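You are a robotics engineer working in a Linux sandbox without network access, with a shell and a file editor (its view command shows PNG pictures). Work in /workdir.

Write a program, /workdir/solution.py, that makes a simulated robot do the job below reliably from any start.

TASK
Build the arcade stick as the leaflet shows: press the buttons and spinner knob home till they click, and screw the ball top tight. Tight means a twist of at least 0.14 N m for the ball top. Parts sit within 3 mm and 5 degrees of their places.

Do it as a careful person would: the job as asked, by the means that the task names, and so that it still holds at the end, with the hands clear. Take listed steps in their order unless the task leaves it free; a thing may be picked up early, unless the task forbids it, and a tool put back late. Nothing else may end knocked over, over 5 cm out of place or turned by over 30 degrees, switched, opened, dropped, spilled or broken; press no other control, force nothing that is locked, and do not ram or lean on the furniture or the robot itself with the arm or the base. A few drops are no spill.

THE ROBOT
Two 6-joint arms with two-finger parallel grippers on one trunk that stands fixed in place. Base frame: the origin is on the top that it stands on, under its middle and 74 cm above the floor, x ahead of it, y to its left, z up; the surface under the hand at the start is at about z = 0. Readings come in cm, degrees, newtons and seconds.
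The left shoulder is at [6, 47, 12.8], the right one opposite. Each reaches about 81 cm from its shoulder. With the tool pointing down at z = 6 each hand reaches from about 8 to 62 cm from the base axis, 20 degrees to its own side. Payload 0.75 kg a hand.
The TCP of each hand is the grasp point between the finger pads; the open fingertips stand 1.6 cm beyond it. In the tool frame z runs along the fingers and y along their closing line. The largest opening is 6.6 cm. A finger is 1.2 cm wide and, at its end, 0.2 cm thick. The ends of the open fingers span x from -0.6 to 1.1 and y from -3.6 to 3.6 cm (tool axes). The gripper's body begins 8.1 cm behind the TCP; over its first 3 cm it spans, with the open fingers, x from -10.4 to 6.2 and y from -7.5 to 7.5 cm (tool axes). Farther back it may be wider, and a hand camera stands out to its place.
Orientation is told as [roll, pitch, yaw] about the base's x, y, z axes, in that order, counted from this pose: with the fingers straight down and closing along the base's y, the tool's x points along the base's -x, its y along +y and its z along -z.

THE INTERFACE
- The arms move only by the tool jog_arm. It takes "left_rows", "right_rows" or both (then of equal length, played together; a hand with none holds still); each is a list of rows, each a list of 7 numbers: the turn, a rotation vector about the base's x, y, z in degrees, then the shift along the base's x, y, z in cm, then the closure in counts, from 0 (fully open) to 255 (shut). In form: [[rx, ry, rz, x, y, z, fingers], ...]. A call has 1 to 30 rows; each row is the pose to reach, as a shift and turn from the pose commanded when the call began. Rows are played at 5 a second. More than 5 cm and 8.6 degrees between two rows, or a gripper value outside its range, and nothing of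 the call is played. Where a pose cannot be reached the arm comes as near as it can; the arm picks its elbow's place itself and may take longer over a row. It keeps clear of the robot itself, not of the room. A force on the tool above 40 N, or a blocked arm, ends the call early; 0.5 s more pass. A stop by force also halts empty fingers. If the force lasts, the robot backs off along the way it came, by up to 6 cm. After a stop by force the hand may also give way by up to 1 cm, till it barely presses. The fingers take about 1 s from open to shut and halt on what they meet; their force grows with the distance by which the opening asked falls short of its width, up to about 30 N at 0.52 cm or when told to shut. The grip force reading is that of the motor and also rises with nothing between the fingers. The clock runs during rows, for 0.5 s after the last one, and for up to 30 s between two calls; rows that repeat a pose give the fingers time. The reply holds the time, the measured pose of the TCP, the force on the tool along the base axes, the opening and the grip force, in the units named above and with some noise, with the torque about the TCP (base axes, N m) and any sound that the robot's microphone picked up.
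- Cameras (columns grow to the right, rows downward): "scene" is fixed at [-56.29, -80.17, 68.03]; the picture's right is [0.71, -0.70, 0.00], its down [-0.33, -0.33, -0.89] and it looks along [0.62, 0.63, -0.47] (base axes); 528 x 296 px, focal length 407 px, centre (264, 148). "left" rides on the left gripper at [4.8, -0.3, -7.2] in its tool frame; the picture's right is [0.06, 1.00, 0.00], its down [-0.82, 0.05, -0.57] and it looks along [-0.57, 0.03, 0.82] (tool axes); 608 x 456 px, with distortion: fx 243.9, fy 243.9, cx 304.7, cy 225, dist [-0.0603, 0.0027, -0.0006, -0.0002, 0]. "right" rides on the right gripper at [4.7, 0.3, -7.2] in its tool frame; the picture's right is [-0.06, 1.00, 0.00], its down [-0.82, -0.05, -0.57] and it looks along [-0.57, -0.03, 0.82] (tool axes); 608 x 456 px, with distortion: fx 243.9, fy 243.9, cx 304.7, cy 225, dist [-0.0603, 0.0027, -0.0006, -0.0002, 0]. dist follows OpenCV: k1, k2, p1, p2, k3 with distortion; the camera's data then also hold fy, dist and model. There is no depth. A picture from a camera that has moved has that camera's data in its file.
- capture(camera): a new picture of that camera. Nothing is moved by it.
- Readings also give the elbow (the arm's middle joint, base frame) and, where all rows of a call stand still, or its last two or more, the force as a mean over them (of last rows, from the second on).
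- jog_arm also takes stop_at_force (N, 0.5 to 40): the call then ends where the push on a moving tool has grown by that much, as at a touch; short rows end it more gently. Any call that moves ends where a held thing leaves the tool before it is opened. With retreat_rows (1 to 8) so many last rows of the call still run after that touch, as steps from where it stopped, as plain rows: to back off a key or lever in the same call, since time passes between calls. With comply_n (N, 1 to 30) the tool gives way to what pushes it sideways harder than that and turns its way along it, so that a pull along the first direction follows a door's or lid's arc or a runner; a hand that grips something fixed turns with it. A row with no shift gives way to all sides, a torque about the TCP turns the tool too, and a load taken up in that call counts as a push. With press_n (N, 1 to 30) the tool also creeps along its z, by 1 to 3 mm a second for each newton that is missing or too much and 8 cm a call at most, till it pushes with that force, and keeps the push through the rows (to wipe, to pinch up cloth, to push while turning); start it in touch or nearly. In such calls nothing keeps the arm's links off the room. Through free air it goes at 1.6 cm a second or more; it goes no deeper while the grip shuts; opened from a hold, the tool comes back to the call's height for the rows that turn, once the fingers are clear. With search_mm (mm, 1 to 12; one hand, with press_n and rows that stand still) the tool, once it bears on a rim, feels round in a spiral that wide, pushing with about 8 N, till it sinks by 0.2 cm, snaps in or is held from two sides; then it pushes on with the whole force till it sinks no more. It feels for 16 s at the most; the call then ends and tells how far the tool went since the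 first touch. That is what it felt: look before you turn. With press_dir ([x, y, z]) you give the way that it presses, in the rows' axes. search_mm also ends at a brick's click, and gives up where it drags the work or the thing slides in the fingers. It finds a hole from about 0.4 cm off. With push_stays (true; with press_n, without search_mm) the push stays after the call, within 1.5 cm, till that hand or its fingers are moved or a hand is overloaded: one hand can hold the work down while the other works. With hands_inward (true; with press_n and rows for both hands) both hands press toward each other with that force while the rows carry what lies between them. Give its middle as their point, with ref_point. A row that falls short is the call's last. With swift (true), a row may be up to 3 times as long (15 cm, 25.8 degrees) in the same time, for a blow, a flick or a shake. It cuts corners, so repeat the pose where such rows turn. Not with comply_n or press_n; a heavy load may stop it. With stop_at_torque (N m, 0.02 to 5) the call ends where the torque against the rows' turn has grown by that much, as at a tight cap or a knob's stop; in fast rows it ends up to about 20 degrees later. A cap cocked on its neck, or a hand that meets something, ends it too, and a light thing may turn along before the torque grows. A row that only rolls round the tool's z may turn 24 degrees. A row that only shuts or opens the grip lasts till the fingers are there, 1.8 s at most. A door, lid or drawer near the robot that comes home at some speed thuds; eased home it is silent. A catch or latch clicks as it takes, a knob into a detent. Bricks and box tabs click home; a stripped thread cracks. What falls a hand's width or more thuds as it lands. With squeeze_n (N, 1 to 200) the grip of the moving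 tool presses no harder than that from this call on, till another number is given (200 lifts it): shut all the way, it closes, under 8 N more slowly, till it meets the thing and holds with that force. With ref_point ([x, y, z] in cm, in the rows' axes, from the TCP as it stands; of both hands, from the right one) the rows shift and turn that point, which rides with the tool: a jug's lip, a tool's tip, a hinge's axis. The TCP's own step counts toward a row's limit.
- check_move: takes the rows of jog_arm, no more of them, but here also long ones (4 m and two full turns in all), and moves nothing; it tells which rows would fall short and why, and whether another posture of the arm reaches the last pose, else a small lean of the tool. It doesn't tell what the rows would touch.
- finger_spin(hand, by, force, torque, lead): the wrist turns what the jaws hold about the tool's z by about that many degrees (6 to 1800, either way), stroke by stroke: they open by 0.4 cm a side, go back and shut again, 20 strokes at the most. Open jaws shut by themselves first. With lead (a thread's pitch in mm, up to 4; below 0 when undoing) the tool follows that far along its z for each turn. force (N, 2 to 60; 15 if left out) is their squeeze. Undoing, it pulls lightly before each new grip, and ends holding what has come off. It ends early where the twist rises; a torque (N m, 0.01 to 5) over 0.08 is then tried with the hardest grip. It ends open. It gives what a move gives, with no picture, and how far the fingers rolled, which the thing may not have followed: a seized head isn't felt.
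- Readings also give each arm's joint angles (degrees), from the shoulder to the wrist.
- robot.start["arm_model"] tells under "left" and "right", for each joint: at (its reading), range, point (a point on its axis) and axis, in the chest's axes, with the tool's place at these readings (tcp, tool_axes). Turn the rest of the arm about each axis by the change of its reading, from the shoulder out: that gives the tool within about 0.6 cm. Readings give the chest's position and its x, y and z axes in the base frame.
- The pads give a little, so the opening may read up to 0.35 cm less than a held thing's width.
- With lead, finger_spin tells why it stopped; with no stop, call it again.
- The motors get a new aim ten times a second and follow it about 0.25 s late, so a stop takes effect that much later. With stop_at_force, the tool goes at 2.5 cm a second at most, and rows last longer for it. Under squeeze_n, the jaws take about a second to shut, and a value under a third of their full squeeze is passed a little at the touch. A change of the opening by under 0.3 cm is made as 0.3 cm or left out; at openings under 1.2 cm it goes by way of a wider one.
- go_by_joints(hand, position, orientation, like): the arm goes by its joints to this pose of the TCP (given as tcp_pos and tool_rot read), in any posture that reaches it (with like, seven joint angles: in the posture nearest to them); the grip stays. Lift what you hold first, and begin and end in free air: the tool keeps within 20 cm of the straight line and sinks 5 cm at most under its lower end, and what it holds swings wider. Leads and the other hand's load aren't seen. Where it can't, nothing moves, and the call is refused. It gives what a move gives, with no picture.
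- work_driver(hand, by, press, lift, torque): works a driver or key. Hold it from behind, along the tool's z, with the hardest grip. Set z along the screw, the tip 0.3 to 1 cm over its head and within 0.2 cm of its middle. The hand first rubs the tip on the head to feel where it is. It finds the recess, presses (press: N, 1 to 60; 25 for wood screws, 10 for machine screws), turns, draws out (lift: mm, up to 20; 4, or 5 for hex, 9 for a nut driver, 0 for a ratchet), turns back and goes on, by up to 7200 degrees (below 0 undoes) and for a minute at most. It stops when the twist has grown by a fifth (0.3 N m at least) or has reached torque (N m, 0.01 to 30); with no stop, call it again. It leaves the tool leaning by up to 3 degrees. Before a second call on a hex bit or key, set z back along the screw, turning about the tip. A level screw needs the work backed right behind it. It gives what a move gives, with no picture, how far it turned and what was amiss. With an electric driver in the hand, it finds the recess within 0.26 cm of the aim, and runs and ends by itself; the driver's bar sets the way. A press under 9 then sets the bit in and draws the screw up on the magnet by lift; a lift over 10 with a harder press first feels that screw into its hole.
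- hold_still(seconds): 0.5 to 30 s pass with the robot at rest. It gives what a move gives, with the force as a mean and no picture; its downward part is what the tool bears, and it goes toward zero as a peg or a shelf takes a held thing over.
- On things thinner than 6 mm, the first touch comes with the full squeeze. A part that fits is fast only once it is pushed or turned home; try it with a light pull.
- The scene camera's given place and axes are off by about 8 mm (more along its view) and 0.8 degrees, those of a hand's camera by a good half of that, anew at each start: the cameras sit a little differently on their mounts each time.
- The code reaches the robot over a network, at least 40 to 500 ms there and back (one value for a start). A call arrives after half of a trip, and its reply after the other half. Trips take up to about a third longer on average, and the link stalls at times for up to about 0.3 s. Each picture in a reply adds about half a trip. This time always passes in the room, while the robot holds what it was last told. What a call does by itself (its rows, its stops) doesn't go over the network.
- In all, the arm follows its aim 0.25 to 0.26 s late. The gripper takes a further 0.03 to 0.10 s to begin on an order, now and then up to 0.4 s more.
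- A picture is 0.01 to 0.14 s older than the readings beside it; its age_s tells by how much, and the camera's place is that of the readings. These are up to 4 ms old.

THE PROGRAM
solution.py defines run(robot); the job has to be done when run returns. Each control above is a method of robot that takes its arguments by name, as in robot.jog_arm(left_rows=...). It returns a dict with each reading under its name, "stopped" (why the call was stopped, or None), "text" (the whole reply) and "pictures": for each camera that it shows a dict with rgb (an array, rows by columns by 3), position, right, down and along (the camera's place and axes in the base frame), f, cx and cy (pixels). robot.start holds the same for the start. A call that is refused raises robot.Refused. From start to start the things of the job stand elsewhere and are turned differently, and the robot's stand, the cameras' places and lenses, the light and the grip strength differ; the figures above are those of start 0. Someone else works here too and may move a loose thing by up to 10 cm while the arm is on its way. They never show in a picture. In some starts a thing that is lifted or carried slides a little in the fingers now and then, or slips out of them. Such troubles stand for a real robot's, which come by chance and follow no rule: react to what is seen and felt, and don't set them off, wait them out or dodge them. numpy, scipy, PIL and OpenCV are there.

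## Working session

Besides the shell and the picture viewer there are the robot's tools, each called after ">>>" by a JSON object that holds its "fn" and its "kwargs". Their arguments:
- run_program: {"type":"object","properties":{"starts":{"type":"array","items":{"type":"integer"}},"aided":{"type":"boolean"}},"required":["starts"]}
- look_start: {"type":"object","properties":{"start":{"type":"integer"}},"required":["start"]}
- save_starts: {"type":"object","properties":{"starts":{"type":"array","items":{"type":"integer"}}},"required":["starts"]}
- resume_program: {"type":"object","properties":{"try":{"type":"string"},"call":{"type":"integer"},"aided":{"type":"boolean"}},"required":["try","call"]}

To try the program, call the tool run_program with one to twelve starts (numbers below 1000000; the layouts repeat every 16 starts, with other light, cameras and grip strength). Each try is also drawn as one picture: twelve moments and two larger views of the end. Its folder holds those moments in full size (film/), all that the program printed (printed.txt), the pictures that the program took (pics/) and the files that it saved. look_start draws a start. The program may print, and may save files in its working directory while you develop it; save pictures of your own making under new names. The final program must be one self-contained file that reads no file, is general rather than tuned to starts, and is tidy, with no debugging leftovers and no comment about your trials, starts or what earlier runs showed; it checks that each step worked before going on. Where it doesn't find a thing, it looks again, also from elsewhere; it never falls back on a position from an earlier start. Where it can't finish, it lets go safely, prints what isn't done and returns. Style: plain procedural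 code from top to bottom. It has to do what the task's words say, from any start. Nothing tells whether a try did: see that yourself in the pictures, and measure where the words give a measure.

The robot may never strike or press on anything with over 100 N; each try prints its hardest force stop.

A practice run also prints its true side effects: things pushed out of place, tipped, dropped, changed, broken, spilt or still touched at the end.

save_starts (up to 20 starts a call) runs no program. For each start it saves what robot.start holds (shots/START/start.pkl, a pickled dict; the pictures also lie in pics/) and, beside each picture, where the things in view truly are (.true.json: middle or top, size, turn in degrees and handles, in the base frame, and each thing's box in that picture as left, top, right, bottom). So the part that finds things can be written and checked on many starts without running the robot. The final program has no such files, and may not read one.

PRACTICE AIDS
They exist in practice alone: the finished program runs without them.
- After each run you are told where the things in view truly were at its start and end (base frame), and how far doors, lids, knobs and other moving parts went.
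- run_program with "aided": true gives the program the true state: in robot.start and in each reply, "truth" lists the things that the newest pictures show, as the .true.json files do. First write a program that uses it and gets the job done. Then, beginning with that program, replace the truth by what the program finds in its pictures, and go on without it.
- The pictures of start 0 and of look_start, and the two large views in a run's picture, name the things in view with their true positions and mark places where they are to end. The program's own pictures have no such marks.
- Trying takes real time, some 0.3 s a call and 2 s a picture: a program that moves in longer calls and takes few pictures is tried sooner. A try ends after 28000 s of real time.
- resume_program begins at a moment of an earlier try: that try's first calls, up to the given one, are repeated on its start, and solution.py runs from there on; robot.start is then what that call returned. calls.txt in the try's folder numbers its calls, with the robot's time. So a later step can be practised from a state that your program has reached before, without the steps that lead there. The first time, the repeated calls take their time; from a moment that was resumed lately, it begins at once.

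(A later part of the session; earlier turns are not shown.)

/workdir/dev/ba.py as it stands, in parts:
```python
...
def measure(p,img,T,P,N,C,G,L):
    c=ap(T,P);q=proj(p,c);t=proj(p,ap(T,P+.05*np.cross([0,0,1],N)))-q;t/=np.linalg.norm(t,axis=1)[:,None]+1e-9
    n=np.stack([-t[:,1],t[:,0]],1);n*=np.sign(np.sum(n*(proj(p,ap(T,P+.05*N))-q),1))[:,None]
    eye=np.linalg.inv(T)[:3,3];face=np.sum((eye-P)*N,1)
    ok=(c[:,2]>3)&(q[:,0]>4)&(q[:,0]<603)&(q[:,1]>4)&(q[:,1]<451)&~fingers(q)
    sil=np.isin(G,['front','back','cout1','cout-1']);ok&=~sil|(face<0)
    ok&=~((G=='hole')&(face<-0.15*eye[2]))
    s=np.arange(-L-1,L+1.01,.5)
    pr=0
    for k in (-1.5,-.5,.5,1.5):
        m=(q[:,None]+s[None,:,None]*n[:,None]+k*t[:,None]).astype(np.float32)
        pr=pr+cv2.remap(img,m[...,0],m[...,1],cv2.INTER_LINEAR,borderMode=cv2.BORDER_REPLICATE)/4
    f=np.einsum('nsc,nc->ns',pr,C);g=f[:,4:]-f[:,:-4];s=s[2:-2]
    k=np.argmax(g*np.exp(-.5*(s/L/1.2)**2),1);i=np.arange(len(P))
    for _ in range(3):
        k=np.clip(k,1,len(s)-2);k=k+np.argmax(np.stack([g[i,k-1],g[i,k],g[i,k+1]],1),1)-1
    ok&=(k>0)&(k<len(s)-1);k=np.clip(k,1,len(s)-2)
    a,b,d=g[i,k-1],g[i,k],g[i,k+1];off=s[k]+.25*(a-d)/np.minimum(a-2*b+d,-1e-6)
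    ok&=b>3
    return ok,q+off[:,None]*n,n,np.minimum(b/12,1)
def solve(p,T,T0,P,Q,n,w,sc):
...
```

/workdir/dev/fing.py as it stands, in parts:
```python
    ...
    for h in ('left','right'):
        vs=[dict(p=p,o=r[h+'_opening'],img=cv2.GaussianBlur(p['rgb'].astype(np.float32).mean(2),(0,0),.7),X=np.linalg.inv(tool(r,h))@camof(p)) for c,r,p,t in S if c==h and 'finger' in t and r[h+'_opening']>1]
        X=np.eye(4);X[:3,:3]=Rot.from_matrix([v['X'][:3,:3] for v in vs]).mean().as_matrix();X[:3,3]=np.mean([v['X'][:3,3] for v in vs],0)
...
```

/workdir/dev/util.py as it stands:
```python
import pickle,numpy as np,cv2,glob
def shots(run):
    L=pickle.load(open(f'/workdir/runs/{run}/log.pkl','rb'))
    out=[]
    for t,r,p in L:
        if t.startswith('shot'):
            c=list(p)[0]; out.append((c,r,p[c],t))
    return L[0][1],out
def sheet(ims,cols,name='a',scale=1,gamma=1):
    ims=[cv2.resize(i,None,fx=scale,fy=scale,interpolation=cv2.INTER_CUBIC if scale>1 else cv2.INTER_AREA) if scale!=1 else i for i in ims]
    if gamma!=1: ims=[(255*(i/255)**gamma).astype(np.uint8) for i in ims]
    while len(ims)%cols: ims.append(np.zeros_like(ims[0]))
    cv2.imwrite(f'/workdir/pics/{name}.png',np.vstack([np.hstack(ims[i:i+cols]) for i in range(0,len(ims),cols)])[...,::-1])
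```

View /workdir/pics/a.png

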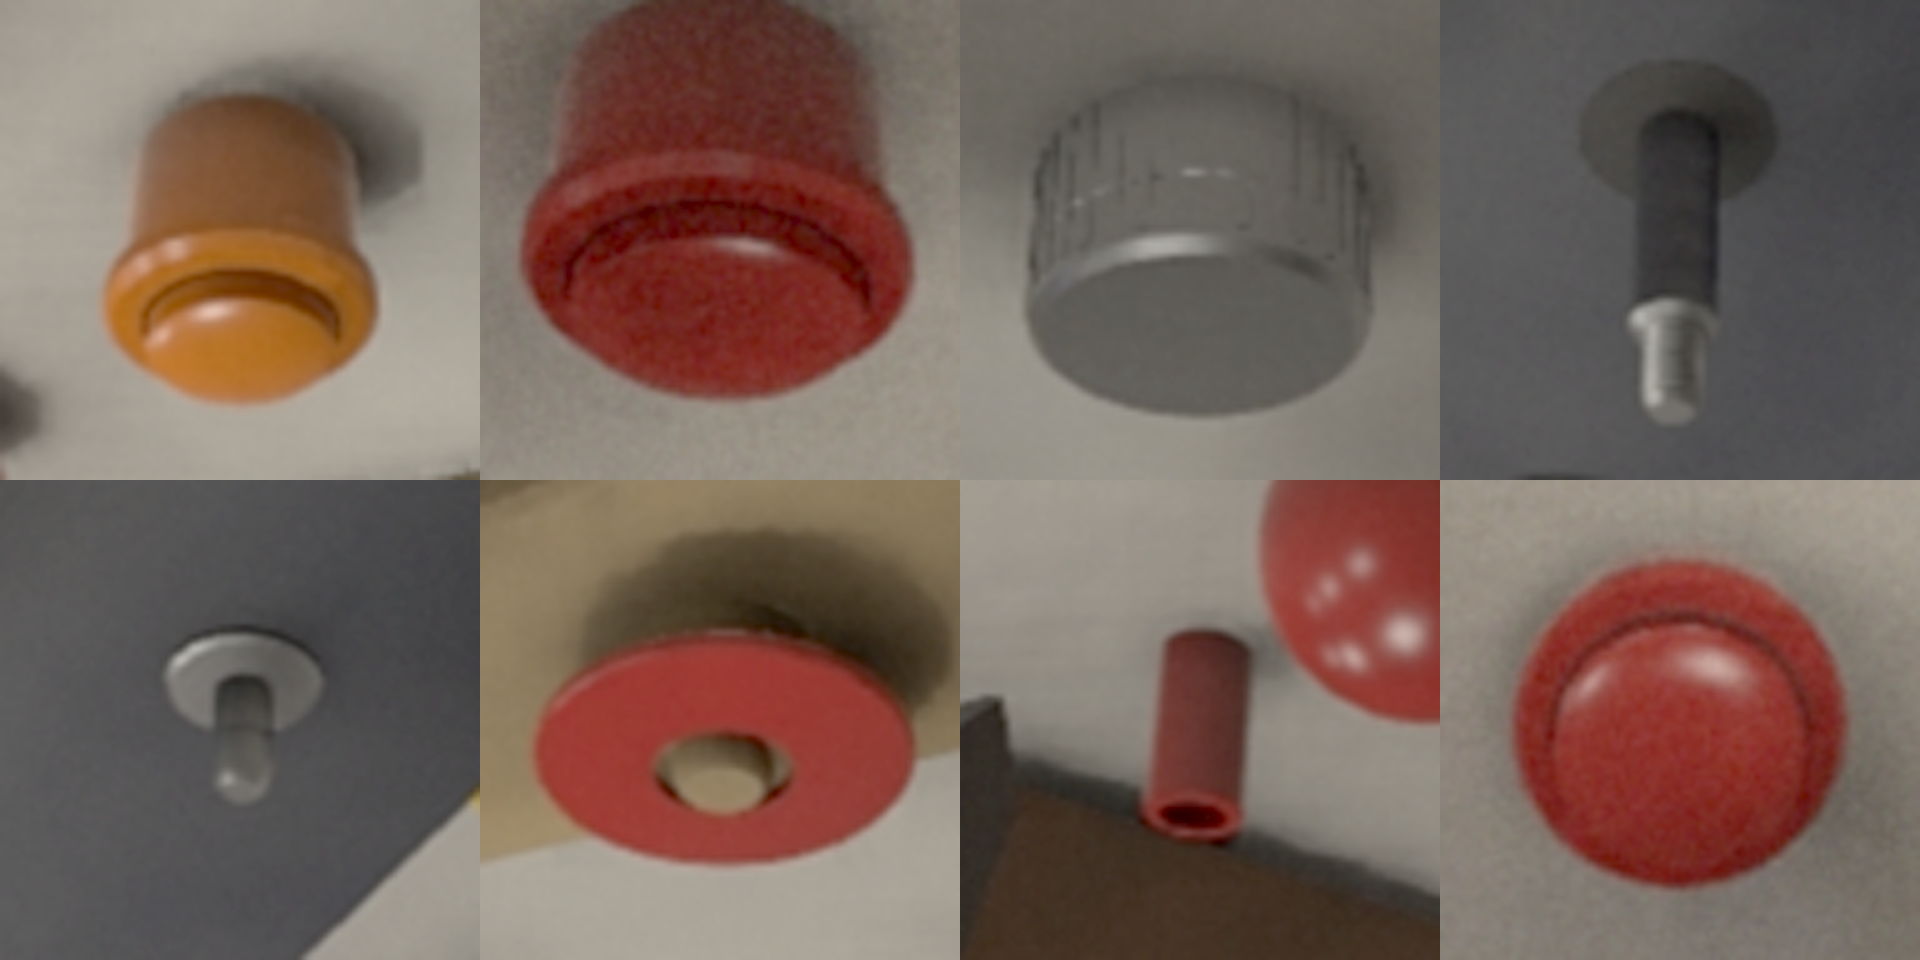

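```bash
mkdir -p /workdir/dev/src && cd /workdir/dev/src && cat > 10_geometry.py <<'E'
# ---------------------------------------------------------------- geometry

def unit(v):
    v = np.asarray(v, float)
    return v / (np.linalg.norm(v, axis=-1, keepdims=True) + 1e-12)


def norm(v):
    return float(np.linalg.norm(v))


def wrap(angle):
    return (angle + np.pi) % (2 * np.pi) - np.pi


def turn(rotvec):
    return cv2.Rodrigues(np.asarray(rotvec, float))[0]


def rotvec(R):
    return Rotation.from_matrix(R).as_rotvec()


def spin(angle):
    return turn([0, 0, angle])


def swing(a, b):
    """The least rotation that takes direction a to direction b."""
    a, b = unit(a), unit(b)
    axis = np.cross(a, b)
    if norm(axis) < 1e-9 and a @ b < 0:
        return turn(np.pi * unit(np.cross(a, [0.6, 0.8, 0.01])))
    return turn(unit(axis) * np.arctan2(norm(axis), a @ b))


def angle_between(a, b):
    return float(np.arccos(np.clip(unit(a) @ unit(b), -1, 1)))


def frame(R=None, p=(0, 0, 0)):
    T = np.eye(4)
    if R is not None:
        T[:3, :3] = R
    T[:3, 3] = p
    return T


def inverse(T):
    return frame(T[:3, :3].T, -T[:3, :3].T @ T[:3, 3])


def apply(T, points):
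    return np.asarray(points, float) @ T[:3, :3].T + T[:3, 3]


def offset(x):
    return frame(turn(x[:3]), x[3:])


def offset_of(T):
    return np.r_[rotvec(T[:3, :3]), T[:3, 3]]


def shifted(T, step):
    return frame(T[:3, :3], T[:3, 3] + np.asarray(step, float))


def raised(T, height):
    return shifted(T, [0, 0, height])


def ring(radius, z, count):
    a = np.arange(count) * 2 * np.pi / count
    return np.c_[radius * np.cos(a), radius * np.sin(a), np.full(count, float(z))]


# ---------------------------------------------------------------- arm model

def joint_axes(hand, T):
    """Axes of the six joints and points on them, for the tool pose T."""
    shoulder = S['shoulder'][hand]
    upper, fore, palm = S['links']
    wrist = T[:3, 3] - palm * T[:3, 2]
    reach = wrist - shoulder
    span = min(norm(reach), upper + fore - 1e-3)
    side = unit(np.cross(UP, reach))
    lift = np.arccos(np.clip((upper ** 2 + span ** 2 - fore ** 2) / (2 * upper * span), -1, 1))
    elbow = shoulder + upper * turn(-side * lift) @ unit(reach)
    forearm = unit(wrist - elbow)
    axes = np.array([UP, side, side, forearm, unit(np.cross(forearm, T[:3, 2])), T[:3, 2]])
    return axes, np.array([shoulder, shoulder, elbow, wrist, wrist, wrist])


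def true_of(hand, read, x=None):
    """Where the tool truly is when its pose reads as `read`."""
    x = (S['x'] if x is None else x)[SLOT[hand]]
    axes, points = joint_axes(hand, read)
    errors = x[:6].copy()
    for k, joint in enumerate((1, 2, 4)):
        lever = np.cross(read[:3, 3] - points[joint], -UP) @ axes[joint]
        errors[joint] += x[6 + k] * lever / 50
    T = read
    for axis, point, error in zip(axes[::-1], points[::-1], errors[::-1]):
        R = turn(axis * error)
        T = frame(R, point - R @ point) @ T
    return shifted(T, x[9:12]) @ offset(x[18:24])


def read_of(hand, T):
    """The reading at which the tool truly is at T."""
    read = T
    for _ in range(4):
        got = true_of(hand, read)
        read = frame(T[:3, :3] @ got[:3, :3].T @ read[:3, :3], read[:3, 3] + T[:3, 3] - got[:3, 3])
    return read


def mount(hand, x=None):
    """The hand camera's pose in the tool frame."""
    x = (S['x'] if x is None else x)[SLOT[hand]]
    nominal = S['mount'][hand]
    return frame(turn(x[12:15]) @ nominal[:3, :3], nominal[:3, 3] + x[15:18])


def case_pose(x=None):
    """The middle of the panel's face: x to the player's right, y away from the player."""
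    x = (S['x'] if x is None else x)[SLOT['case']]
    return frame(spin(x[2]), [x[0], x[1], PANEL_Z])


def read_pose(hand):
    reply = S['reply']
    R = Rotation.from_euler('xyz', reply[hand + '_tool_rot'], degrees=True).as_matrix() @ DOWN
    return frame(R, reply[hand + '_tcp_pos'])


def tool_pose(hand):
    return true_of(hand, read_pose(hand))


def picture_pose(picture):
    u, _, vt = np.linalg.svd(np.array([picture['right'], picture['down'], picture['along']]).T)
    return frame(u @ vt, picture['position'])


def set_up(robot):
    S.clear()
    S.update(robot=robot, reply=robot.start, x=np.zeros(51), P=np.diag(np.square(ARM_SD * 2 + [0, 0, 0])),
             shoulder={}, mount={}, last_seen={}, grip={}, held={}, fitted={}, parts=[],
             case_known=False, leaflet=None, board=None)
    for hand in HANDS:
        model = robot.start['arm_model'][hand]
        points = np.array(model['point'])
        S['shoulder'][hand] = points[1] + robot.start['chest position']
        S['links'] = norm(points[3] - points[1]), norm(points[5] - points[3]), norm(model['tcp'] - points[5])
        S['mount'][hand] = inverse(read_pose(hand)) @ picture_pose(robot.start['pictures'][hand])
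        S['last_seen'][hand] = read_pose(hand)
        S['grip'][hand] = 0
        S['held'][hand] = None


# ---------------------------------------------------------------- self-calibration (a Kalman filter)

def slopes(predict, x):
    """How the pose given by predict(x) changes with each element of x."""
    back = inverse(predict(x))
    H = np.zeros((6, len(x)))
    for k in np.flatnonzero(np.diag(S['P']) > 0):
        D = back @ predict(x + 1e-5 * (np.arange(len(x)) == k))
        H[:, k] = np.r_[D[2, 1], D[0, 2], D[1, 0], D[:3, 3]] / 1e-5
    return H


def pose_spread(predict):
    H = slopes(predict, S['x'])
    return H @ S['P'] @ H.T + np.diag(np.square([3e-4] * 3 + [0.01] * 3))


def learn(predict, seen, before, after):
    """Takes in that a pose, expected with covariance `before`, was seen with covariance `after`."""
    x = S['x']
    for _ in range(3):
        H = slopes(predict, x)
        spread = H @ S['P'] @ H.T + np.diag(np.square([3e-4] * 3 + [0.01] * 3))
        gain = S['P'] @ H.T @ np.linalg.inv(spread)
        x = S['x'] + gain @ (offset_of(inverse(predict(x)) @ seen) + H @ (x - S['x']))
    information = np.linalg.inv(after) - np.linalg.inv(before)
    P = S['P'] - gain @ (spread - np.linalg.inv(np.linalg.inv(spread) + information)) @ gain.T
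    S['x'], S['P'] = x, (P + P.T) / 2


def forget_local_error(hand, read):
    """The part of the error that belongs to one posture fades as the hand moves on."""
    step = offset_of(inverse(S['last_seen'][hand]) @ read)
    keep = 0.9 * np.exp(-norm(step[3:]) / 15 - norm(step[:3]))
    S['last_seen'][hand] = read
    local = np.arange(51)[SLOT[hand]][18:]
    S['x'][local] *= keep
    S['P'][local] *= keep
    S['P'][:, local] *= keep
    S['P'][local, local] += (1 - keep ** 2) * np.square(ARM_SD[18:])


def doubt_case(shift, angle):
    where = np.arange(51)[SLOT['case']]
    S['P'][where, where] += np.square([shift, shift, angle])


E
cat > 00_head.py <<'E'
"""Builds the arcade stick as its leaflet shows. Lengths are in cm, angles in radians."""
import cv2
import numpy as np
from scipy import ndimage
from scipy.spatial.transform import Rotation

HANDS = ('left', 'right')
UP = np.array([0.0, 0.0, 1.0])
DOWN = np.diag([-1.0, 1.0, -1.0])
DEG = np.pi / 180

# The filter's state holds for each arm: joint offsets (6), sag (3), a shift (3), the camera mount's error (6)
# and an error that belongs to the present posture (6); then the case's x, y and yaw.
SLOT = {'left': slice(0, 24), 'right': slice(24, 48), 'case': slice(48, 51)}
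ARM_SD = ([1 * DEG] * 3 + [3 * DEG] * 3 + [0.5 * DEG] * 3 + [0.2, 0.2, 0.4] + [0.35 * DEG] * 3 + [0.6] * 3
          + [0.08 * DEG] * 3 + [0.04] * 3)

PANEL_Z = 5.0
COLUMNS = (-0.8, 2.8, 6.5, 10.2)
HOLES = {**{('near', k): (u, v) for k, (u, v) in enumerate(zip(COLUMNS, (-3.7, -2.3, -2.3, -2.9)))},
         **{('far', k): (u, v) for k, (u, v) in enumerate(zip(COLUMNS, (0.2, 1.6, 1.6, 1.0)))},
         **{('back', k): (u, 7.0) for k, u in enumerate(COLUMNS)}}

S = {}


E
cat > 20_vision.py <<'E'
# ---------------------------------------------------------------- pictures

def project(view, points):
    """Pixels of points given in the camera's frame."""
    z = np.maximum(points[..., 2], 0.5)
    x, y = points[..., 0] / z, points[..., 1] / z
    k1, k2, p1, p2, k3 = view['dist']
    r2 = np.minimum(x * x + y * y, 5.0)
    gain = 1 + r2 * (k1 + r2 * (k2 + r2 * k3))
    return np.stack([view['f'] * (x * gain + 2 * p1 * x * y + p2 * (r2 + 2 * x * x)) + view['cx'],
                     view['fy'] * (y * gain + p1 * (r2 + 2 * y * y) + 2 * p2 * x * y) + view['cy']], -1)


def sight(view, pixels):
    """Directions of pixels in the camera's frame."""
    pixels = np.asarray(pixels, float)
    ray = np.concatenate([(pixels - [view['cx'], view['cy']]) / view['f'], np.ones_like(pixels[..., :1])], -1)
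    for _ in range(12):
        ray[..., :2] += (pixels - project(view, ray)) / view['f']
    return unit(ray)


def camera_pose(view, x=None):
    return true_of(view['hand'], view['read'], x) @ mount(view['hand'], x)


def pixels_of(view, points):
    return project(view, apply(inverse(camera_pose(view)), points))


def on_level(view, pixels, z):
    """Where the sight lines of pixels meet the height z."""
    camera = camera_pose(view)
    ray = sight(view, pixels) @ camera[:3, :3].T
    return camera[:3, 3] + ray * ((z - camera[2, 3]) / np.minimum(ray[..., 2], -1e-3))[..., None]


def sample(image, pixels, border=cv2.BORDER_REPLICATE):
    """The image's values at an array of pixels of any shape."""
    flat = pixels.reshape(-1, 2).astype(np.float32)
    grid = np.zeros((len(flat) // 1000 + 1, 1000, 2), np.float32)
    grid.reshape(-1, 2)[:len(flat)] = flat
    values = cv2.remap(image, grid, None, cv2.INTER_LINEAR, borderMode=border)
    return values.reshape(-1, *image.shape[2:])[:len(flat)].reshape(pixels.shape[:-1] + image.shape[2:])


def is_set(mask, pixels):
    return sample(mask, pixels, cv2.BORDER_CONSTANT) > 127


def paint(mask, pixels, value):
    hull = cv2.convexHull(np.clip(np.round(pixels), -3000, 3000).astype(np.int32).reshape(-1, 2))
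    cv2.fillConvexPoly(mask, hull, value)


def shrunk(mask, pixels):
    return cv2.erode(mask, cv2.getStructuringElement(cv2.MORPH_ELLIPSE, (2 * pixels + 1,) * 2))


def finger_free(view):
    """The part of the picture that the fingers leave free."""
    mask = np.full(view['image'].shape[:2], 255, np.uint8)
    to_camera = inverse(mount(view['hand']))
    for side in (-1, 1):
        for piece in FINGER_SHADOW:
            corners = (np.array(piece) + [0, view['opening'] / 2, 0]) * [1, side, 1]
            steps = np.linspace(0, 1, 6)[:, None, None]
            border = (corners * (1 - steps) + np.roll(corners, 1, 0) * steps).transpose(1, 0, 2)[:, ::-1]
            pixels = project(view, apply(to_camera, border.reshape(-1, 3)))
            cv2.fillPoly(mask, [np.round(pixels).astype(np.int32)], 0)
    mask[-25:] = 0
    return mask


def make_view(hand, picture):
    view = dict(picture, hand=hand, opening=S['reply'][hand + '_opening'])
    view['read'] = picture_pose(picture) @ inverse(S['mount'][hand])
    view['image'] = cv2.GaussianBlur(picture['rgb'].astype(np.float32), (0, 0), 0.7)
    view['free'] = finger_free(view)
    forget_local_error(hand, view['read'])
    return view


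# ---------------------------------------------------------------- fitting a model's edges to a picture

def find_edges(view, pixels, normals, tints, reach, either):
    """Along each normal, the offset and the strength of the clearest step of colour.

    tints holds the direction in which the colour should step; where `either` is set, its sign is free.
    """
    steps = np.arange(-reach - 1.5, reach + 1.51, 0.5)
    along = normals[:, ::-1] * [1, -1]
    line = pixels[:, None] + steps[:, None] * normals[:, None]
    profile = sum(sample(view['image'], line + k * along[:, None]) for k in (-1.5, -0.5, 0.5, 1.5)) / 4
    level = np.einsum('nsc,nc->ns', profile, tints)
    rise, steps = level[:, 4:] - level[:, :-4], steps[2:-2]
    rise = np.where(either[:, None], np.abs(rise), rise)
    peaks = (rise[:, 1:-1] >= rise[:, :-2]) & (rise[:, 1:-1] > rise[:, 2:])
    k = np.argmax(peaks * rise[:, 1:-1] * np.exp(-0.5 * (steps[1:-1] / reach) ** 2), 1) + 1
    rows = np.arange(len(k))
    a, b, c = rise[rows, k - 1], rise[rows, k], rise[rows, k + 1]
    return steps[k] + 0.25 * np.clip((a - c) / np.minimum(a - 2 * b + c, -1e-6), -2, 2), b * peaks[rows, k - 1]


def pixel_slopes(view, T, points, normals):
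    """How far each point moves along its normal in the picture, for small changes of the pose T."""
    base = project(view, apply(T, points))
    moved = [project(view, apply(T @ offset(1e-4 * d), points)) for d in np.eye(6)]
    return np.stack([np.sum((m - base) * normals, 1) / 1e-4 for m in moved], 1)


def fit_edges(view, T, spread, edges_at, reaches, noise=1.0):
    """Refines the pose T of a model in the camera's frame; `spread` is T's covariance.

    edges_at(T) gives the visible edges: points, normals in the picture, tints and free signs.
    Returns the pose, its covariance, how many edge points were looked for and how many of them agree.
    """
    start, prior = T, np.linalg.inv(spread)
    for reach in reaches:
        points, normals, tints, either = edges_at(T)
        if len(points) < 8:
            return start, spread, 0, 0
        pixels = project(view, apply(T, points))
        shift, strength = find_edges(view, pixels, normals, tints, reach, either)
        found = pixels + shift[:, None] * normals
        trust = np.clip((strength - 1.5) / 8, 0, 1) ** 2
        scale = max(reach / 5, 0.45)
        J = pixel_slopes(view, T, points, normals)
        for _ in range(6):
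            miss = np.sum((project(view, apply(T, points)) - found) * normals, 1)
            weight = trust / (1 + (miss / scale) ** 2) ** 1.5 / (2 * scale * noise) ** 2
            information = J.T @ (J * weight[:, None]) + prior
            pull = J.T @ (weight * miss) + prior @ offset_of(inverse(start) @ T)
            T = T @ offset(-np.linalg.solve(information, pull))
    return T, np.linalg.inv(information), len(points), int(np.sum((np.abs(miss) < 0.9) & (strength > 2.5)))


def picture_normals(view, T, points, outward, along):
    """Unit normals in the picture of edges that run `along` and have their outside towards `outward`."""
    pixels = project(view, apply(T, points))
    tangent = unit(project(view, apply(T, points + 0.02 * along)) - pixels)
    normals = tangent[:, ::-1] * [1, -1]
    side = np.sum(normals * (project(view, apply(T, points + 0.02 * outward)) - pixels), 1)
    return pixels, normals * np.where(side < 0, -1, 1)[:, None]


def reaches_for(view, T, spread, points, normals):
    """Ever narrower search ranges, beginning as wide as the pose's doubt asks."""
    J = pixel_slopes(view, T, points, normals)
    doubt = np.sqrt(np.percentile(np.einsum('ni,ij,nj->n', J, spread, J), 80))
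    return [r for r in (30, 22, 15, 10) if r < 3.5 * doubt] + [6, 4, 3]


# ---------------------------------------------------------------- the fingers in the picture

def finger_edges(view, T):
    points, along, outward = [], [], []
    for side in (-1, 1):
        for a, b, out, count in FINGER_EDGES:
            a, b = ((np.array(p) + [0, view['opening'] / 2, 0]) * [1, side, 1] for p in (a, b))
            points += list(np.linspace(a, b, count))
            along += [unit(b - a)] * count
            outward += [np.array(out) * [1, side, 1]] * count
    _, normals = picture_normals(view, T, np.array(points), np.array(outward), np.array(along))
    return np.array(points), normals, np.tile(unit([1, 1, 1]), (len(points), 1)), np.zeros(len(points), bool)


def see_fingers(view):
    """Learns where the camera sits on the hand from the fingers' outline."""
    def predict(x):
        return inverse(mount(view['hand'], x))
    T, spread = predict(S['x']), pose_spread(predict)
    reaches = reaches_for(view, T, spread, *finger_edges(view, T)[:2])
    seen, after, asked, agree = fit_edges(view, T, spread, lambda T: finger_edges(view, T), reaches)
    if agree < 0.85 * asked:
        return False
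    learn(predict, seen, spread, after)
    view['free'] = finger_free(view)
    return True


# ---------------------------------------------------------------- the case in the picture

def panel_marks():
    """Edges on the panel's face: point, outward direction, colour step, and how squarely it must face the eye."""
    marks = []

    def line(a, b, outward, tint, count, outline=False):
        marks.extend([*p, 0, *outward, 0, *unit(tint), -np.inf, 0 if outline else np.inf]
                     for p in np.linspace(a, b, count))

    for place, (u, v) in HOLES.items():
        if place not in S['fitted']:
            radius = 1.16 if place[0] == 'back' else 1.47
            marks.extend([u + p[0], v + p[1], 0, *unit(p), *unit([0.8, 0.9, 1.3]), -0.15, np.inf]
                         for p in ring(radius, 0, 20))
    for v, end, colour in STRIPES:
        for side in (-1, 1):
            line((-13.5, v + 0.343 * side), (end - 0.5, v + 0.343 * side), (0, side), -np.array(colour), 20)
        line((end, v - 0.15), (end, v + 0.15), (1, 0), -np.array(colour), 4)
        if v > -8:
            line((-14.51, v - 0.15), (-14.51, v + 0.15), (-1, 0), -np.array(colour), 4)
    for side in (-1, 1):
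        line((-14, 9.99 * side), (14, 9.99 * side), (0, side), (1, 1, 1), 26, outline=True)
        line((15.06 * side, -9), (15.06 * side, 9), (side, 0), (1, 0, -0.8), 14)
        line((16.19 * side, -9), (16.19 * side, 9), (side, 0), (0.3, 1, 1.3), 18, outline=True)
    for a, b, outward, count in LETTER_EDGES:
        line(a, b, outward, (-1, -1, -1), count)
    return np.array(marks)


def case_edges(view, T, marks, free):
    points, outward = marks[:, :3], marks[:, 3:6]
    pixels, normals = picture_normals(view, T, points, outward, np.cross(UP, outward))
    eye = inverse(T)[:3, 3]
    facing = np.sum((eye - points) * outward, 1) / eye[2]
    ok = (apply(T, points)[:, 2] > 3) & is_set(free, pixels) & (facing > marks[:, 9]) & (facing < marks[:, 10])
    return points[ok], normals[ok], marks[ok, 6:9], np.zeros(ok.sum(), bool)


def see_case(view):
    """Learns the case's place and the arm's errors from the case's edges. Tells whether they agreed."""
    def predict(x):
        return inverse(camera_pose(view, x)) @ case_pose(x)
    marks, free = panel_marks(), shrunk(view['free'], 5)
    free[:4] = free[:, :4] = free[:, -4:] = 0
    T, spread = predict(S['x']), pose_spread(predict)
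    points, normals = case_edges(view, T, marks, free)[:2]
    if len(points) < 40:
        return False
    reaches = reaches_for(view, T, spread, points, normals)
    seen, after, asked, agree = fit_edges(view, T, spread, lambda T: case_edges(view, T, marks, free), reaches)
    view['agree'] = asked, agree
    if asked < 40 or agree < 0.7 * asked:
        return False
    learn(predict, seen, spread, after)
    return True


def find_case(view):
    """Searches a picture for the panel's three stripes, at any place and turn."""
    scale = 3.0
    grid = np.stack(np.meshgrid(np.arange(-5, 65, 1 / scale), np.arange(-45, 45, 1 / scale), indexing='ij'), -1)
    pixels = pixels_of(view, np.concatenate([grid, np.full_like(grid[..., :1], PANEL_Z)], -1))
    top = sample(view['image'], pixels)
    tint = (top - top.mean(-1, keepdims=True)) / (top.mean(-1, keepdims=True) + 15)
    tint *= is_set(view['free'], pixels)[..., None]
    cells = np.stack(np.meshgrid(*[np.arange(-11, 11.01, 1 / scale)] * 2, indexing='ij'), -1)
    middle = np.array([-6.0, -7.8])
    best = (0, None)
    for yaw in np.arange(0, 360, 3) * DEG:
        u, v = (cells @ spin(yaw)[:2, :2] + middle).transpose(2, 0, 1)
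        pattern = sum(((abs(v - at) < 0.45) & (u > -14.5) & (u < end))[..., None] * unit(colour - np.mean(colour))
                      for at, end, colour in STRIPES).astype(np.float32)
        match = cv2.matchTemplate(tint.astype(np.float32), pattern, cv2.TM_CCORR) / np.sum(pattern ** 2)
        i, j = np.unravel_index(match.argmax(), match.shape)
        if match[i, j] > best[0]:
            best = (match[i, j], np.r_[grid[i, j] + 11 - spin(yaw)[:2, :2] @ middle, yaw])
    return best


E
cat >> 00_head.py <<'E'
STRIPES = ((-6.755, 3.52, (1, 0, 0.4)), (-7.775, 2.05, (1, 0.7, -0.2)), (-8.778, 0.61, (-0.3, 1, 0.8)))
LETTER_EDGES = (((5.52, -8.6), (5.52, -6.9), (-1, 0), 6), ((13.32, -8.6), (13.32, -6.9), (1, 0), 6),
                ((5.7, -6.715), (6.1, -6.715), (0, 1), 3), ((6.95, -8.87), (7.4, -8.87), (0, -1), 3))
FINGER_EDGES = (((1.31, 1.13, -0.57), (0.92, 0.25, 1.43), (1, 1, 0), 14),
                ((0.64, 0.0, 1.59), (0.15, 0.0, 1.6), (0, -1, 1), 6),
                ((-0.18, 0.02, 1.37), (-1.63, 0.42, -2.54), (-1, -1, 0), 14))
FINGER_SHADOW = (((-0.1, 0, 1.6), (0.9, 0, 1.6), (0.9, 0.2, 1.6), (1.6, 1.7, -1.9), (2.6, 1.4, -3.2), (2.9, 5.5, -3.2),
                  (0, 9, -6.5), (-3.4, 0.7, -7)),)


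E
cd ..; cat > load.py <<'E'
import glob,types,sys
sys.path.insert(0,'/workdir/dev')
from util import *
np.set_printoptions(precision=2,suppress=True,linewidth=170)
SRC=''.join(open(f).read() for f in sorted(glob.glob('/workdir/dev/src/*.py')))
open('/tmp/src_all.py','w').write(SRC)
exec(compile(SRC,'/tmp/src_all.py','exec'),globals())
def fake(start): set_up(types.SimpleNamespace(start=start))
def load_start(run):
    L=pickle.load(open(f'/workdir/runs/{run}/log.pkl','rb')); s=dict(L[0][1],pictures=L[0][2]); return s
E
cat > t1.py <<'E'
from load import *
ims=[]
s=load_start('005_start0');fake(s)
_,Sh=shots('005_start0')
for h,r,p,t in Sh[:6]+Sh[8:11]:
    S['reply']=r;v=make_view(h,p);print(see_fingers(v),S['x'][SLOT[h]][12:18])
    im=p['rgb'].copy();im[(v['free']>0)&(shrunk(v['free'],1)==0)]=(0,255,0);ims.append(im)
sheet(ims,3,gamma=.7)
for k in range(16):
    s=pickle.load(open(f'../shots/{k}/start.pkl','rb'));fake(s)
    c=[t for t in json.load(open(f'../shots/{k}/pics/000_scene.true.json'))['things'] if 'case' in t['name']][0] if 0 else None
    import json
    c=[t for t in json.load(open(f'../shots/{k}/pics/000_scene.true.json'))['things'] if 'case' in t['name']][0]
    for h in HANDS:
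        v=make_view(h,s['pictures'][h]);b=find_case(v);print(k,h,round(float(b[0]),2),None if b[1] is None else (b[1]-[*c['centre'][:2],c['yaw']*DEG%(2*np.pi)])/[1,1,DEG],end=' | ')
    print()
E
time python3 t1.py
```

```text
True [-0.    0.   -0.    0.47 -0.03 -0.15]
True [-0.    0.   -0.    0.47 -0.04 -0.16]
True [-0.    0.   -0.    0.46 -0.05 -0.16]
True [-0.    0.   -0.    0.46 -0.06 -0.16]
True [-0.    0.   -0.    0.46 -0.06 -0.16]
False [-0.    0.   -0.    0.46 -0.06 -0.16]
True [ 0.   -0.   -0.   -0.38 -0.59  0.88]
True [ 0.01 -0.   -0.   -0.37 -0.59  0.87]
True [ 0.01 -0.   -0.   -0.37 -0.58  0.88]
0 left 0.21 [   2.07   35.73 -201.  ] | 0 right 0.2 [  -3.52  -21.18 -174.  ] | 
1 left 0.21 [   2.06   40.73 -183.  ] | 1 right 0.41 [-0.67 -1.33  0.  ] | 
2 left 0.43 [ 1.06  2.58 -4.  ] | 2 right 0.52 [-0.93  2.37  2.  ] | 
3 left 0.22 [   4.72   33.07 -183.  ] | 3 right 0.11 [ 43.44 -13.38  51.  ] | 
4 left 0.47 [ 0.44  0.23 -2.  ] | 4 right 0.23 [-0.22 -0.77 -2.  ] | 
5 left 0.35 [2.3  0.75 3.  ] | 5 right 0.33 [-2.03  0.08  3.  ] | 
6 left 0.19 [   4.94   41.78 -188.  ] | 6 right 0.15 [ 12.17 -23.92   1.  ] | 
7 left 0.41 [0.63 0.3  0.  ] | 7 right 0.14 [ -4.42 -22.47 -87.  ] | 
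8 left 0.42 [ 0.8  -0.37  0.  ] | 8 right 0.32 [-0.19 -5.1  -3.  ] | 
9 left 0.49 [-1.21 -0.52  0.  ] | 9 right 0.57 [-2.06  0.96  3.  ] | 
10 left 0.54 [ 2.2  -2.73  3.  ] | 10 right 0.55 [-1.12  1.24 -3.  ] | 
11 left 0.44 [-1.66  0.6  -3.  ] | 11 right 0.15 [ -2.72 -22.77 -87.  ] | 
12 left 0.13 [ 9.8  22.78 89.  ] | 12 right 0.15 [ -5.27 -20.17 -88.  ] | 
13 left 0.22 [   6.76   36.07 -269.  ] | 13 right 0.22 [4.97 0.14 1.  ] | 
14 left 0.44 [ 0.3  2.8 -1. ] | 14 right 0.07 [ 14.4  -48.98 -19.  ] | 
15 left 0.41 [-0.36 -0.58  3.  ] | 15 right 0.27 [-1.66 -5.4  -3.  ] | 
real	0m18.800s
user	0m18.745s
sys	0m0.159s
```

View /workdir/pics/a.png

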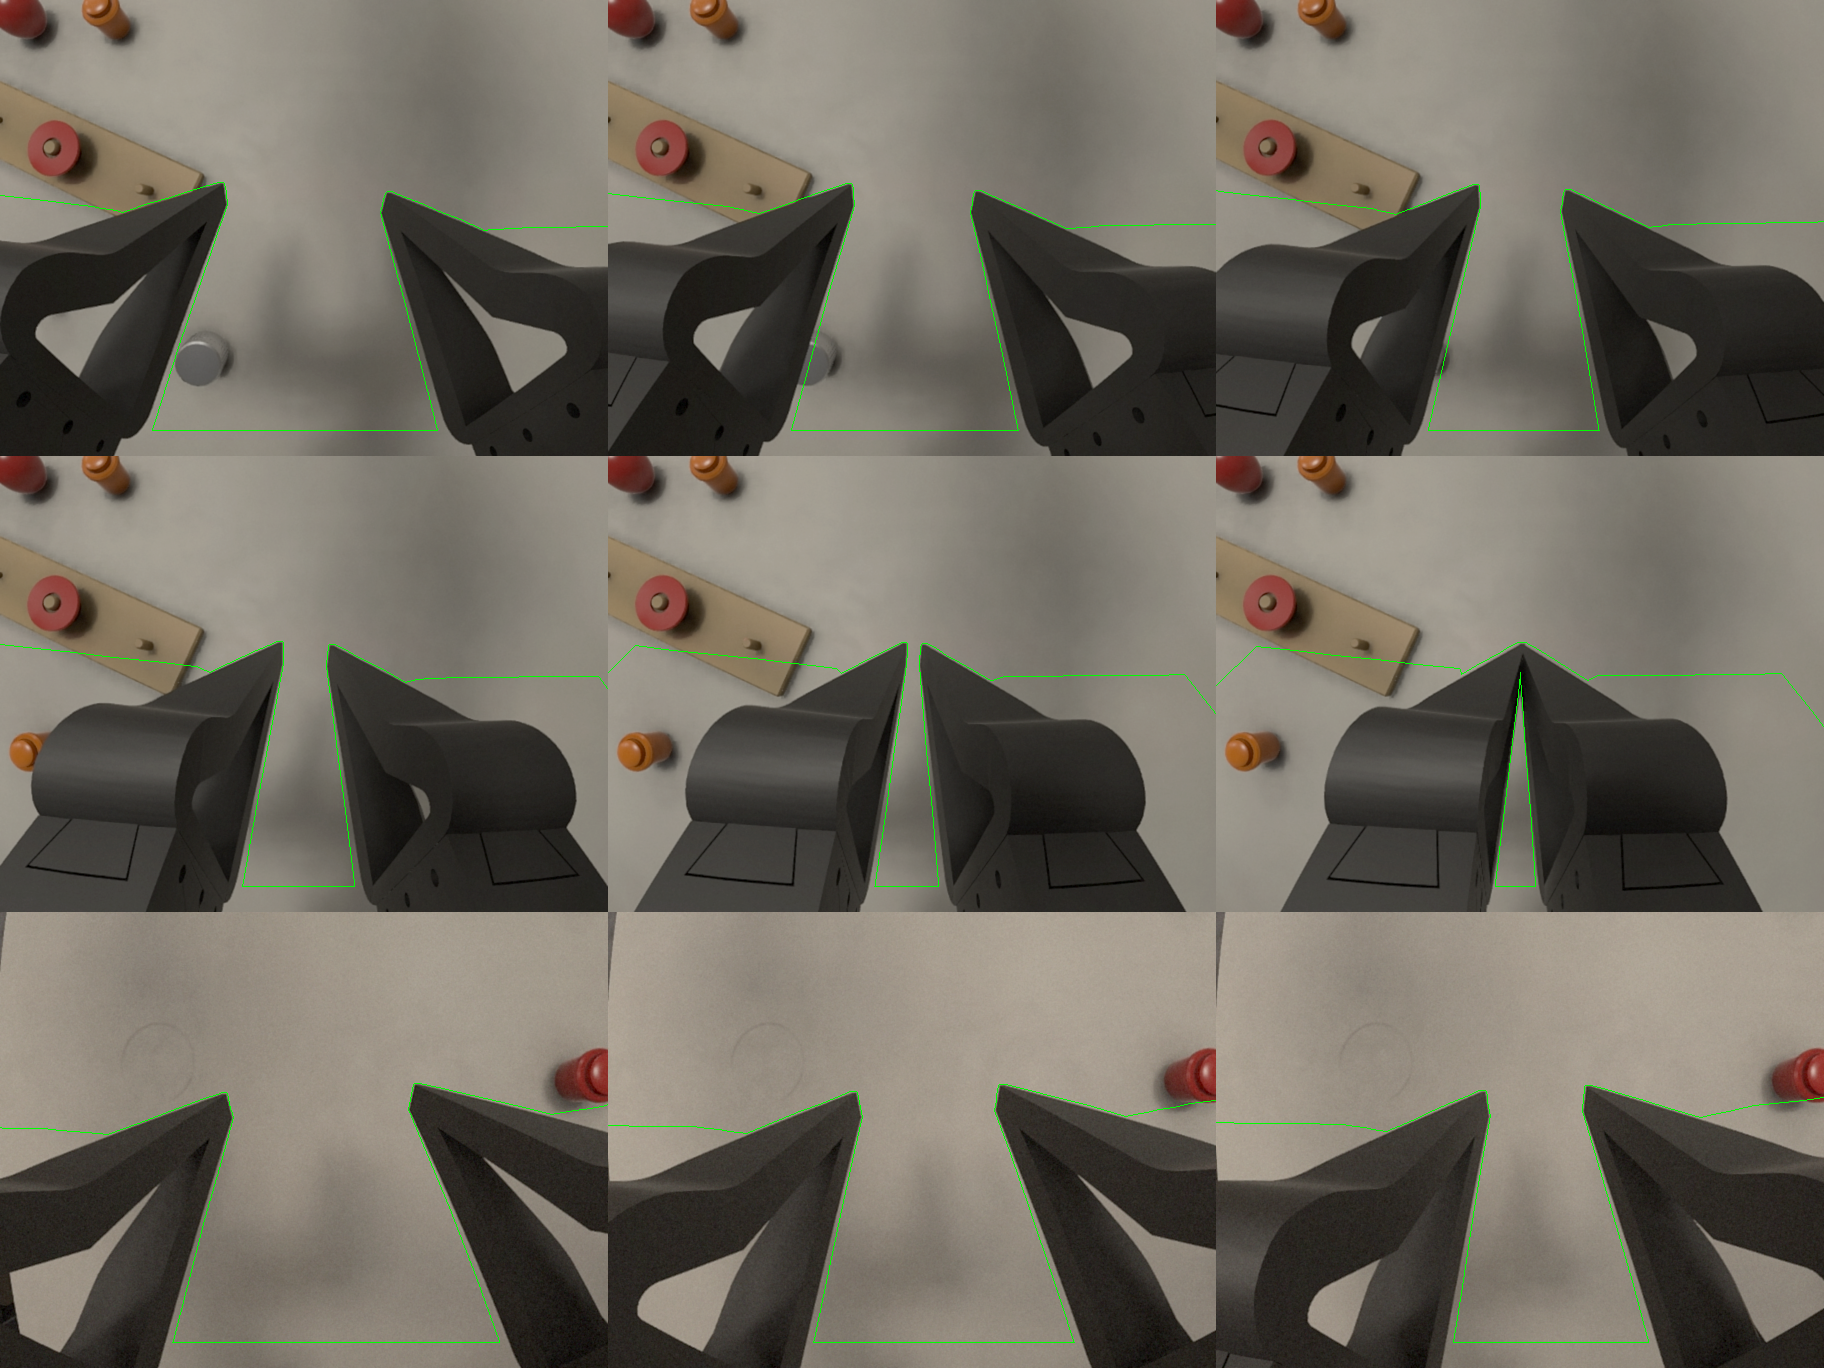

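```bash
cd /workdir/dev && python3 - <<'E'
import re
s=open('src/00_head.py').read()
s=s.replace("(1.6, 1.7, -1.9), (2.6, 1.4, -3.2), (2.9, 5.5, -3.2)","(1.65, 1.9, -2.3), (2.2, 1.6, -3.4), (2.3, 5.5, -3.6)")
open('src/00_head.py','w').write(s)
s=open('src/20_vision.py').read()
a=s.index("def find_case")
s=s[:a]+'''def find_case(view):
    """Searches a picture for the panel's three stripes. Returns how well they match, and the case's x, y and yaw."""
    scale = 3.0
    grid = np.stack(np.meshgrid(np.arange(-5, 65, 1 / scale), np.arange(-45, 45, 1 / scale), indexing='ij'), -1)
    pixels = pixels_of(view, np.concatenate([grid, np.full_like(grid[..., :1], PANEL_Z)], -1))
    top = sample(view['image'], pixels)
    tint = (top - top.mean(-1, keepdims=True)) / (top.mean(-1, keepdims=True) + 15)
    tint *= is_set(view['free'], pixels)[..., None]
    layers = [np.clip(tint @ unit(colour - np.mean(colour)), 0, 0.4).astype(np.float32) for _, _, colour in STRIPES]
    cells = np.stack(np.meshgrid(*[np.arange(-11, 11.01, 1 / scale)] * 2, indexing='ij'), -1)
    middle = np.array([-6.0, -7.8])
    best = (0, None)
    for yaw in np.arange(0, 360, 3) * DEG:
        u, v = (cells @ spin(yaw)[:2, :2] + middle).transpose(2, 0, 1)
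        match = 1
        for layer, (at, end, _) in zip(layers, STRIPES):
            pattern = ((abs(v - at) < 0.45) & (u > -14.5) & (u < end)).astype(np.float32)
            match = match * np.maximum(cv2.matchTemplate(layer, pattern / pattern.sum(), cv2.TM_CCORR), 0) / 0.4
        i, j = np.unravel_index(match.argmax(), match.shape)
        if match[i, j] ** (1 / 3) > best[0]:
            best = (match[i, j] ** (1 / 3), np.r_[grid[i, j] + 11 - spin(yaw)[:2, :2] @ middle, yaw])
    return best


'''
open('src/20_vision.py','w').write(s)
E
cat > t2.py <<'E'
from load import *
import time
for run in ('004_start0','004_start2','004_start6','004_start13'):
    s=load_start(run);fake(s);_,Sh=shots(run);out=[];t0=time.time()
    c=[t for t in s['truth'] if 'case' in t['name']][0]
    for n,(h,r,p,t) in enumerate(Sh):
        S['reply']=r;v=make_view(h,p)
        if n%22<3: see_fingers(v)
        if not S['case_known']:
            sc,pose=find_case(v);print(sc,pose)
            if sc<.4: continue
            S['x'][48:]=pose;doubt_case(3,.1)
        before=inverse(camera_pose(v))@case_pose()
        ok=see_case(v);S['case_known']|=ok
        d=offset_of((inverse(camera_pose(v))@case_pose())@inverse(before))
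        out.append((ok,*v.get('agree',(0,1)),norm(d[:3])/DEG,norm(d[3:])))
    o=np.array(out);print(run,time.time()-t0,'fails',[(i,x[1:3]) for i,x in enumerate(out) if not x[0]],'agree',np.min(o[:,2]/o[:,1]),np.median(o[:,2]/o[:,1]))
    print(' innov deg',o[:8,3],np.median(o[:,3]),'cm',o[:8,4],np.median(o[:,4]),o[22:28,4])
    print(' case',S['x'][48:]/[1,1,DEG],c['centre'],c['yaw'])
    for h in HANDS: x=S['x'][SLOT[h]];print(' ',x[:9]/DEG,x[9:12],x[12:15]/DEG,x[15:18])
E
time python3 t2.py
```

```text
0.2915794 [ 62.09 -11.96   5.24]
0.3878125 [29.13 -7.33  4.71]
0.85563445 [29.47  1.33  4.71]
004_start0 3.4462475776672363 fails [] agree 0.9552238805970149 0.9901206757843926
 innov deg [1.7  0.15 0.16 0.08 0.09 0.02 0.08 0.04] 0.03706825000656024 cm [0.96 0.25 0.12 0.02 0.04 0.02 0.04 0.03] 0.03462643667894605 [0.24 0.02 0.04 0.09 0.04 0.05]
 case [ 29.93   2.06 270.33] [29.8, 2.0, 4.6] -90.0
  [-0.03  0.14  0.22  1.18  0.29  0.49 -0.07 -0.17 -0.02] [ 0.03 -0.13 -0.56] [-0.11  0.11 -0.2 ] [ 0.46 -0.05 -0.15]
  [ 1.44  0.24  0.08 -3.35 -1.58 -1.01 -0.11 -0.18  0.15] [-0.03  0.13 -0.59] [ 0.15 -0.26 -0.17] [-0.36 -0.57  0.91]
0.2992992 [38.73 19.48  6.23]
0.87075067 [32.46 -2.45  4.61]
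004_start2 3.2418439388275146 fails [] agree 0.9586466165413534 0.9913544668587896
 innov deg [4.22 0.44 0.1  0.14 0.1  0.11 0.06 0.07] 0.05283993859496446 cm [2.25 0.26 0.14 0.08 0.03 0.08 0.03 0.03] 0.03405223731511181 [0.11 0.09 0.03 0.01 0.02 0.01]
 case [ 32.52  -5.4  266.53] [32.4, -4.7, 4.6] -92.0
  [-0.32  0.17 -0.27 -2.44 -3.04 -2.76 -0.26 -0.13 -0.  ] [-0.02  0.06 -0.54] [-0.22  0.17 -0.15] [ 0.32  0.3  -0.41]
  [-0.52  0.2   0.08 -1.71  1.77  2.34 -0.01  0.07  0.17] [ 0.02 -0.04 -0.56] [-0.04  0.15 -0.05] [ 0.1   0.14 -0.79]
0.2886529 [ 60.75 -23.63   5.24]
0.87336355 [27.38 -6.49  4.82]
004_start6 3.327092409133911 fails [] agree 0.9343629343629344 0.9850746268656716
 innov deg [3.77 0.87 0.51 0.1  0.05 0.1  0.07 0.04] 0.05768861064890322 cm [3.49 0.48 0.11 0.03 0.02 0.06 0.02 0.02] 0.035105116688093074 [0.43 0.07 0.15 0.12 0.04 0.05]
 case [ 26.94  -3.97 272.34] [27.6, -4.0, 4.6] -88.0
  [-0.92  0.34  0.    2.94  2.04  2.77 -0.08 -0.08  0.1 ] [-0.   -0.19 -0.48] [-0.55 -0.29 -0.31] [-0.58 -0.37  0.59]
  [ 1.02  0.77 -0.59 -3.13  3.09  2.54 -0.1  -0.05  0.02] [ 0.    0.17 -0.67] [-0.08 -0.09 -0.26] [-0.41  0.02  0.91]
0.44881275 [32.73 -5.19  6.23]
0.87083507 [26.07 -5.19  6.23]
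004_start13 3.396528482437134 fails [(0, (310, 137))] agree 0.44193548387096776 0.9899157100244057
 innov deg [0.   1.58 0.7  0.11 0.09 0.09 0.07 0.04] 0.04870152367272231 cm [0.   0.93 0.12 0.07 0.04 0.02 0.03 0.04] 0.02658720269361059 [0.74 0.39 0.01 0.1  0.09 0.03]
 case [ 26.53  -6.07 355.86] [26.1, -6.0, 4.6] -4.0
  [-0.26  0.45 -0.18  0.53 -1.39  0.29 -0.11 -0.17 -0.04] [ 0.01 -0.13 -0.41] [-0.01 -0.33 -0.16] [-0.18 -0.   -0.25]
  [ 0.69  0.07 -0.1  -2.95 -1.03  1.23 -0.19 -0.    0.  ] [-0.01  0.13 -0.62] [-0.14  0.05  0.45] [ 0.09 -0.14 -0.18]
real	0m14.042s
user	0m13.961s
sys	0m0.264s
```

```bash
cd /workdir/dev && cat > t3.py <<'E'
from load import *
def calib(run):
    s=load_start(run);fake(s);_,Sh=shots(run);Vs=[]
    for n,(h,r,p,t) in enumerate(Sh):
        S['reply']=r;v=make_view(h,p)
        if n%22<3: see_fingers(v)
        if not S['case_known']:
            sc,pose=find_case(v)
            if sc<.6: continue
            S['x'][48:]=pose;doubt_case(3,.1)
        ok=see_case(v);S['case_known']|=ok
        if ok: v['T']=inverse(camera_pose(v))@case_pose();Vs.append(v)
    return Vs
def side(v,T,c,z0,z1,w,s=80):
    eye=inverse(T)[:3,3];d=unit((eye-[*c,0])*[1,1,0]);r=np.cross(UP,d)
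    a,z=np.meshgrid(np.arange(-w*s,w*s)/s,np.arange(z1*s,z0*s,-1)/s)
    X=np.array([*c,0])+a[...,None]*r+z[...,None]*UP
    im=np.clip(sample(v['rgb'].astype(np.float32),project(v,apply(T,X))),0,255);im=(255*(im/255)**.6).astype(np.uint8)
    for k in np.arange(np.ceil(z0*2),z1*2): im[int((z1-k/2)*s),::(2 if k%2 else 1)*2]=(0,255,0)
    for k in np.arange(-int(w*2),int(w*2)+1): im[::4,min(int((w+k/2)*s),im.shape[1]-1)]=(0,255,0)
    return im
if __name__=='__main__':
    Vs=calib('004_start0')
    for v in Vs: v['eye']=inverse(v['T'])[:3,3]
    _,Sh=shots('005_start0');W=[]
    for h,r,p,t in Sh[24:28]:
        S['reply']=r;v=make_view(h,p);print(see_case(v),v.get('agree'));v['T']=inverse(camera_pose(v))@case_pose();W.append(v)
    def top(c,z,Vs):
        out=[]
        for v in Vs:
            s=80;a,b=np.meshgrid(np.arange(-1.5*s,1.5*s)/s,np.arange(1.5*s,-1.5*s,-1)/s)
            im=sample(v['rgb'].astype(np.float32),project(v,apply(v['T'],np.stack([a+c[0],b+c[1],0*a+z],-1))));im=(255*(im/255)**.6).astype(np.uint8)
            im[::40,::4]=(0,255,0);im[::4,::40]=(0,255,0);im[120]=im[:,120]=(255,255,0);out.append(im)
        return out
    ims=[side(W[0],W[0]['T'],(-9.8,-1.3),-1,5,1.5),side(W[2],W[2]['T'],(-10.5,6.6),-1,5,1.5),side(W[0],W[0]['T'],(-10.5,6.6),-1,5,1.5)]
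    t=top((-9.8,-1.3),0,W[:2])+top((-10.5,6.6),0,W[2:])
    ims+=[np.vstack(t[:2]),np.vstack(t[2:])]
    sheet(ims,5,scale=1.5)
    print([inverse(w['T'])[:3,3] for w in W])
E
time python3 t3.py
```

```text
True (287, 282)
True (291, 291)
True (185, 179)
True (220, 219)Traceback (most recent call last):
  File "/workdir/dev/t3.py", line 35, in <module>
    ims=[side(W[0],W[0]['T'],(-9.8,-1.3),-1,5,1.5),side(W[2],W[2]['T'],(-10.5,6.6),-1,5,1.5),side(W[0],W[0]['T'],(-10.5,6.6),-1,5,1.5)]
         ~~~~^^^^^^^^^^^^^^^^^^^^^^^^^^^^^^^^^^^^^
  File "/workdir/dev/t3.py", line 19, in side
    for k in np.arange(np.ceil(z0*2),z1*2): im[int((z1-k/2)*s),::(2 if k%2 else 1)*2]=(0,255,0)
                                            ~~^^^^^^^^^^^^^^^^^^^^^^^^^^^^^^^^^^^^^^^
IndexError: index 480 is out of bounds for axis 0 with size 480

real	0m3.505s
user	0m3.470s
sys	0m0.228s
```

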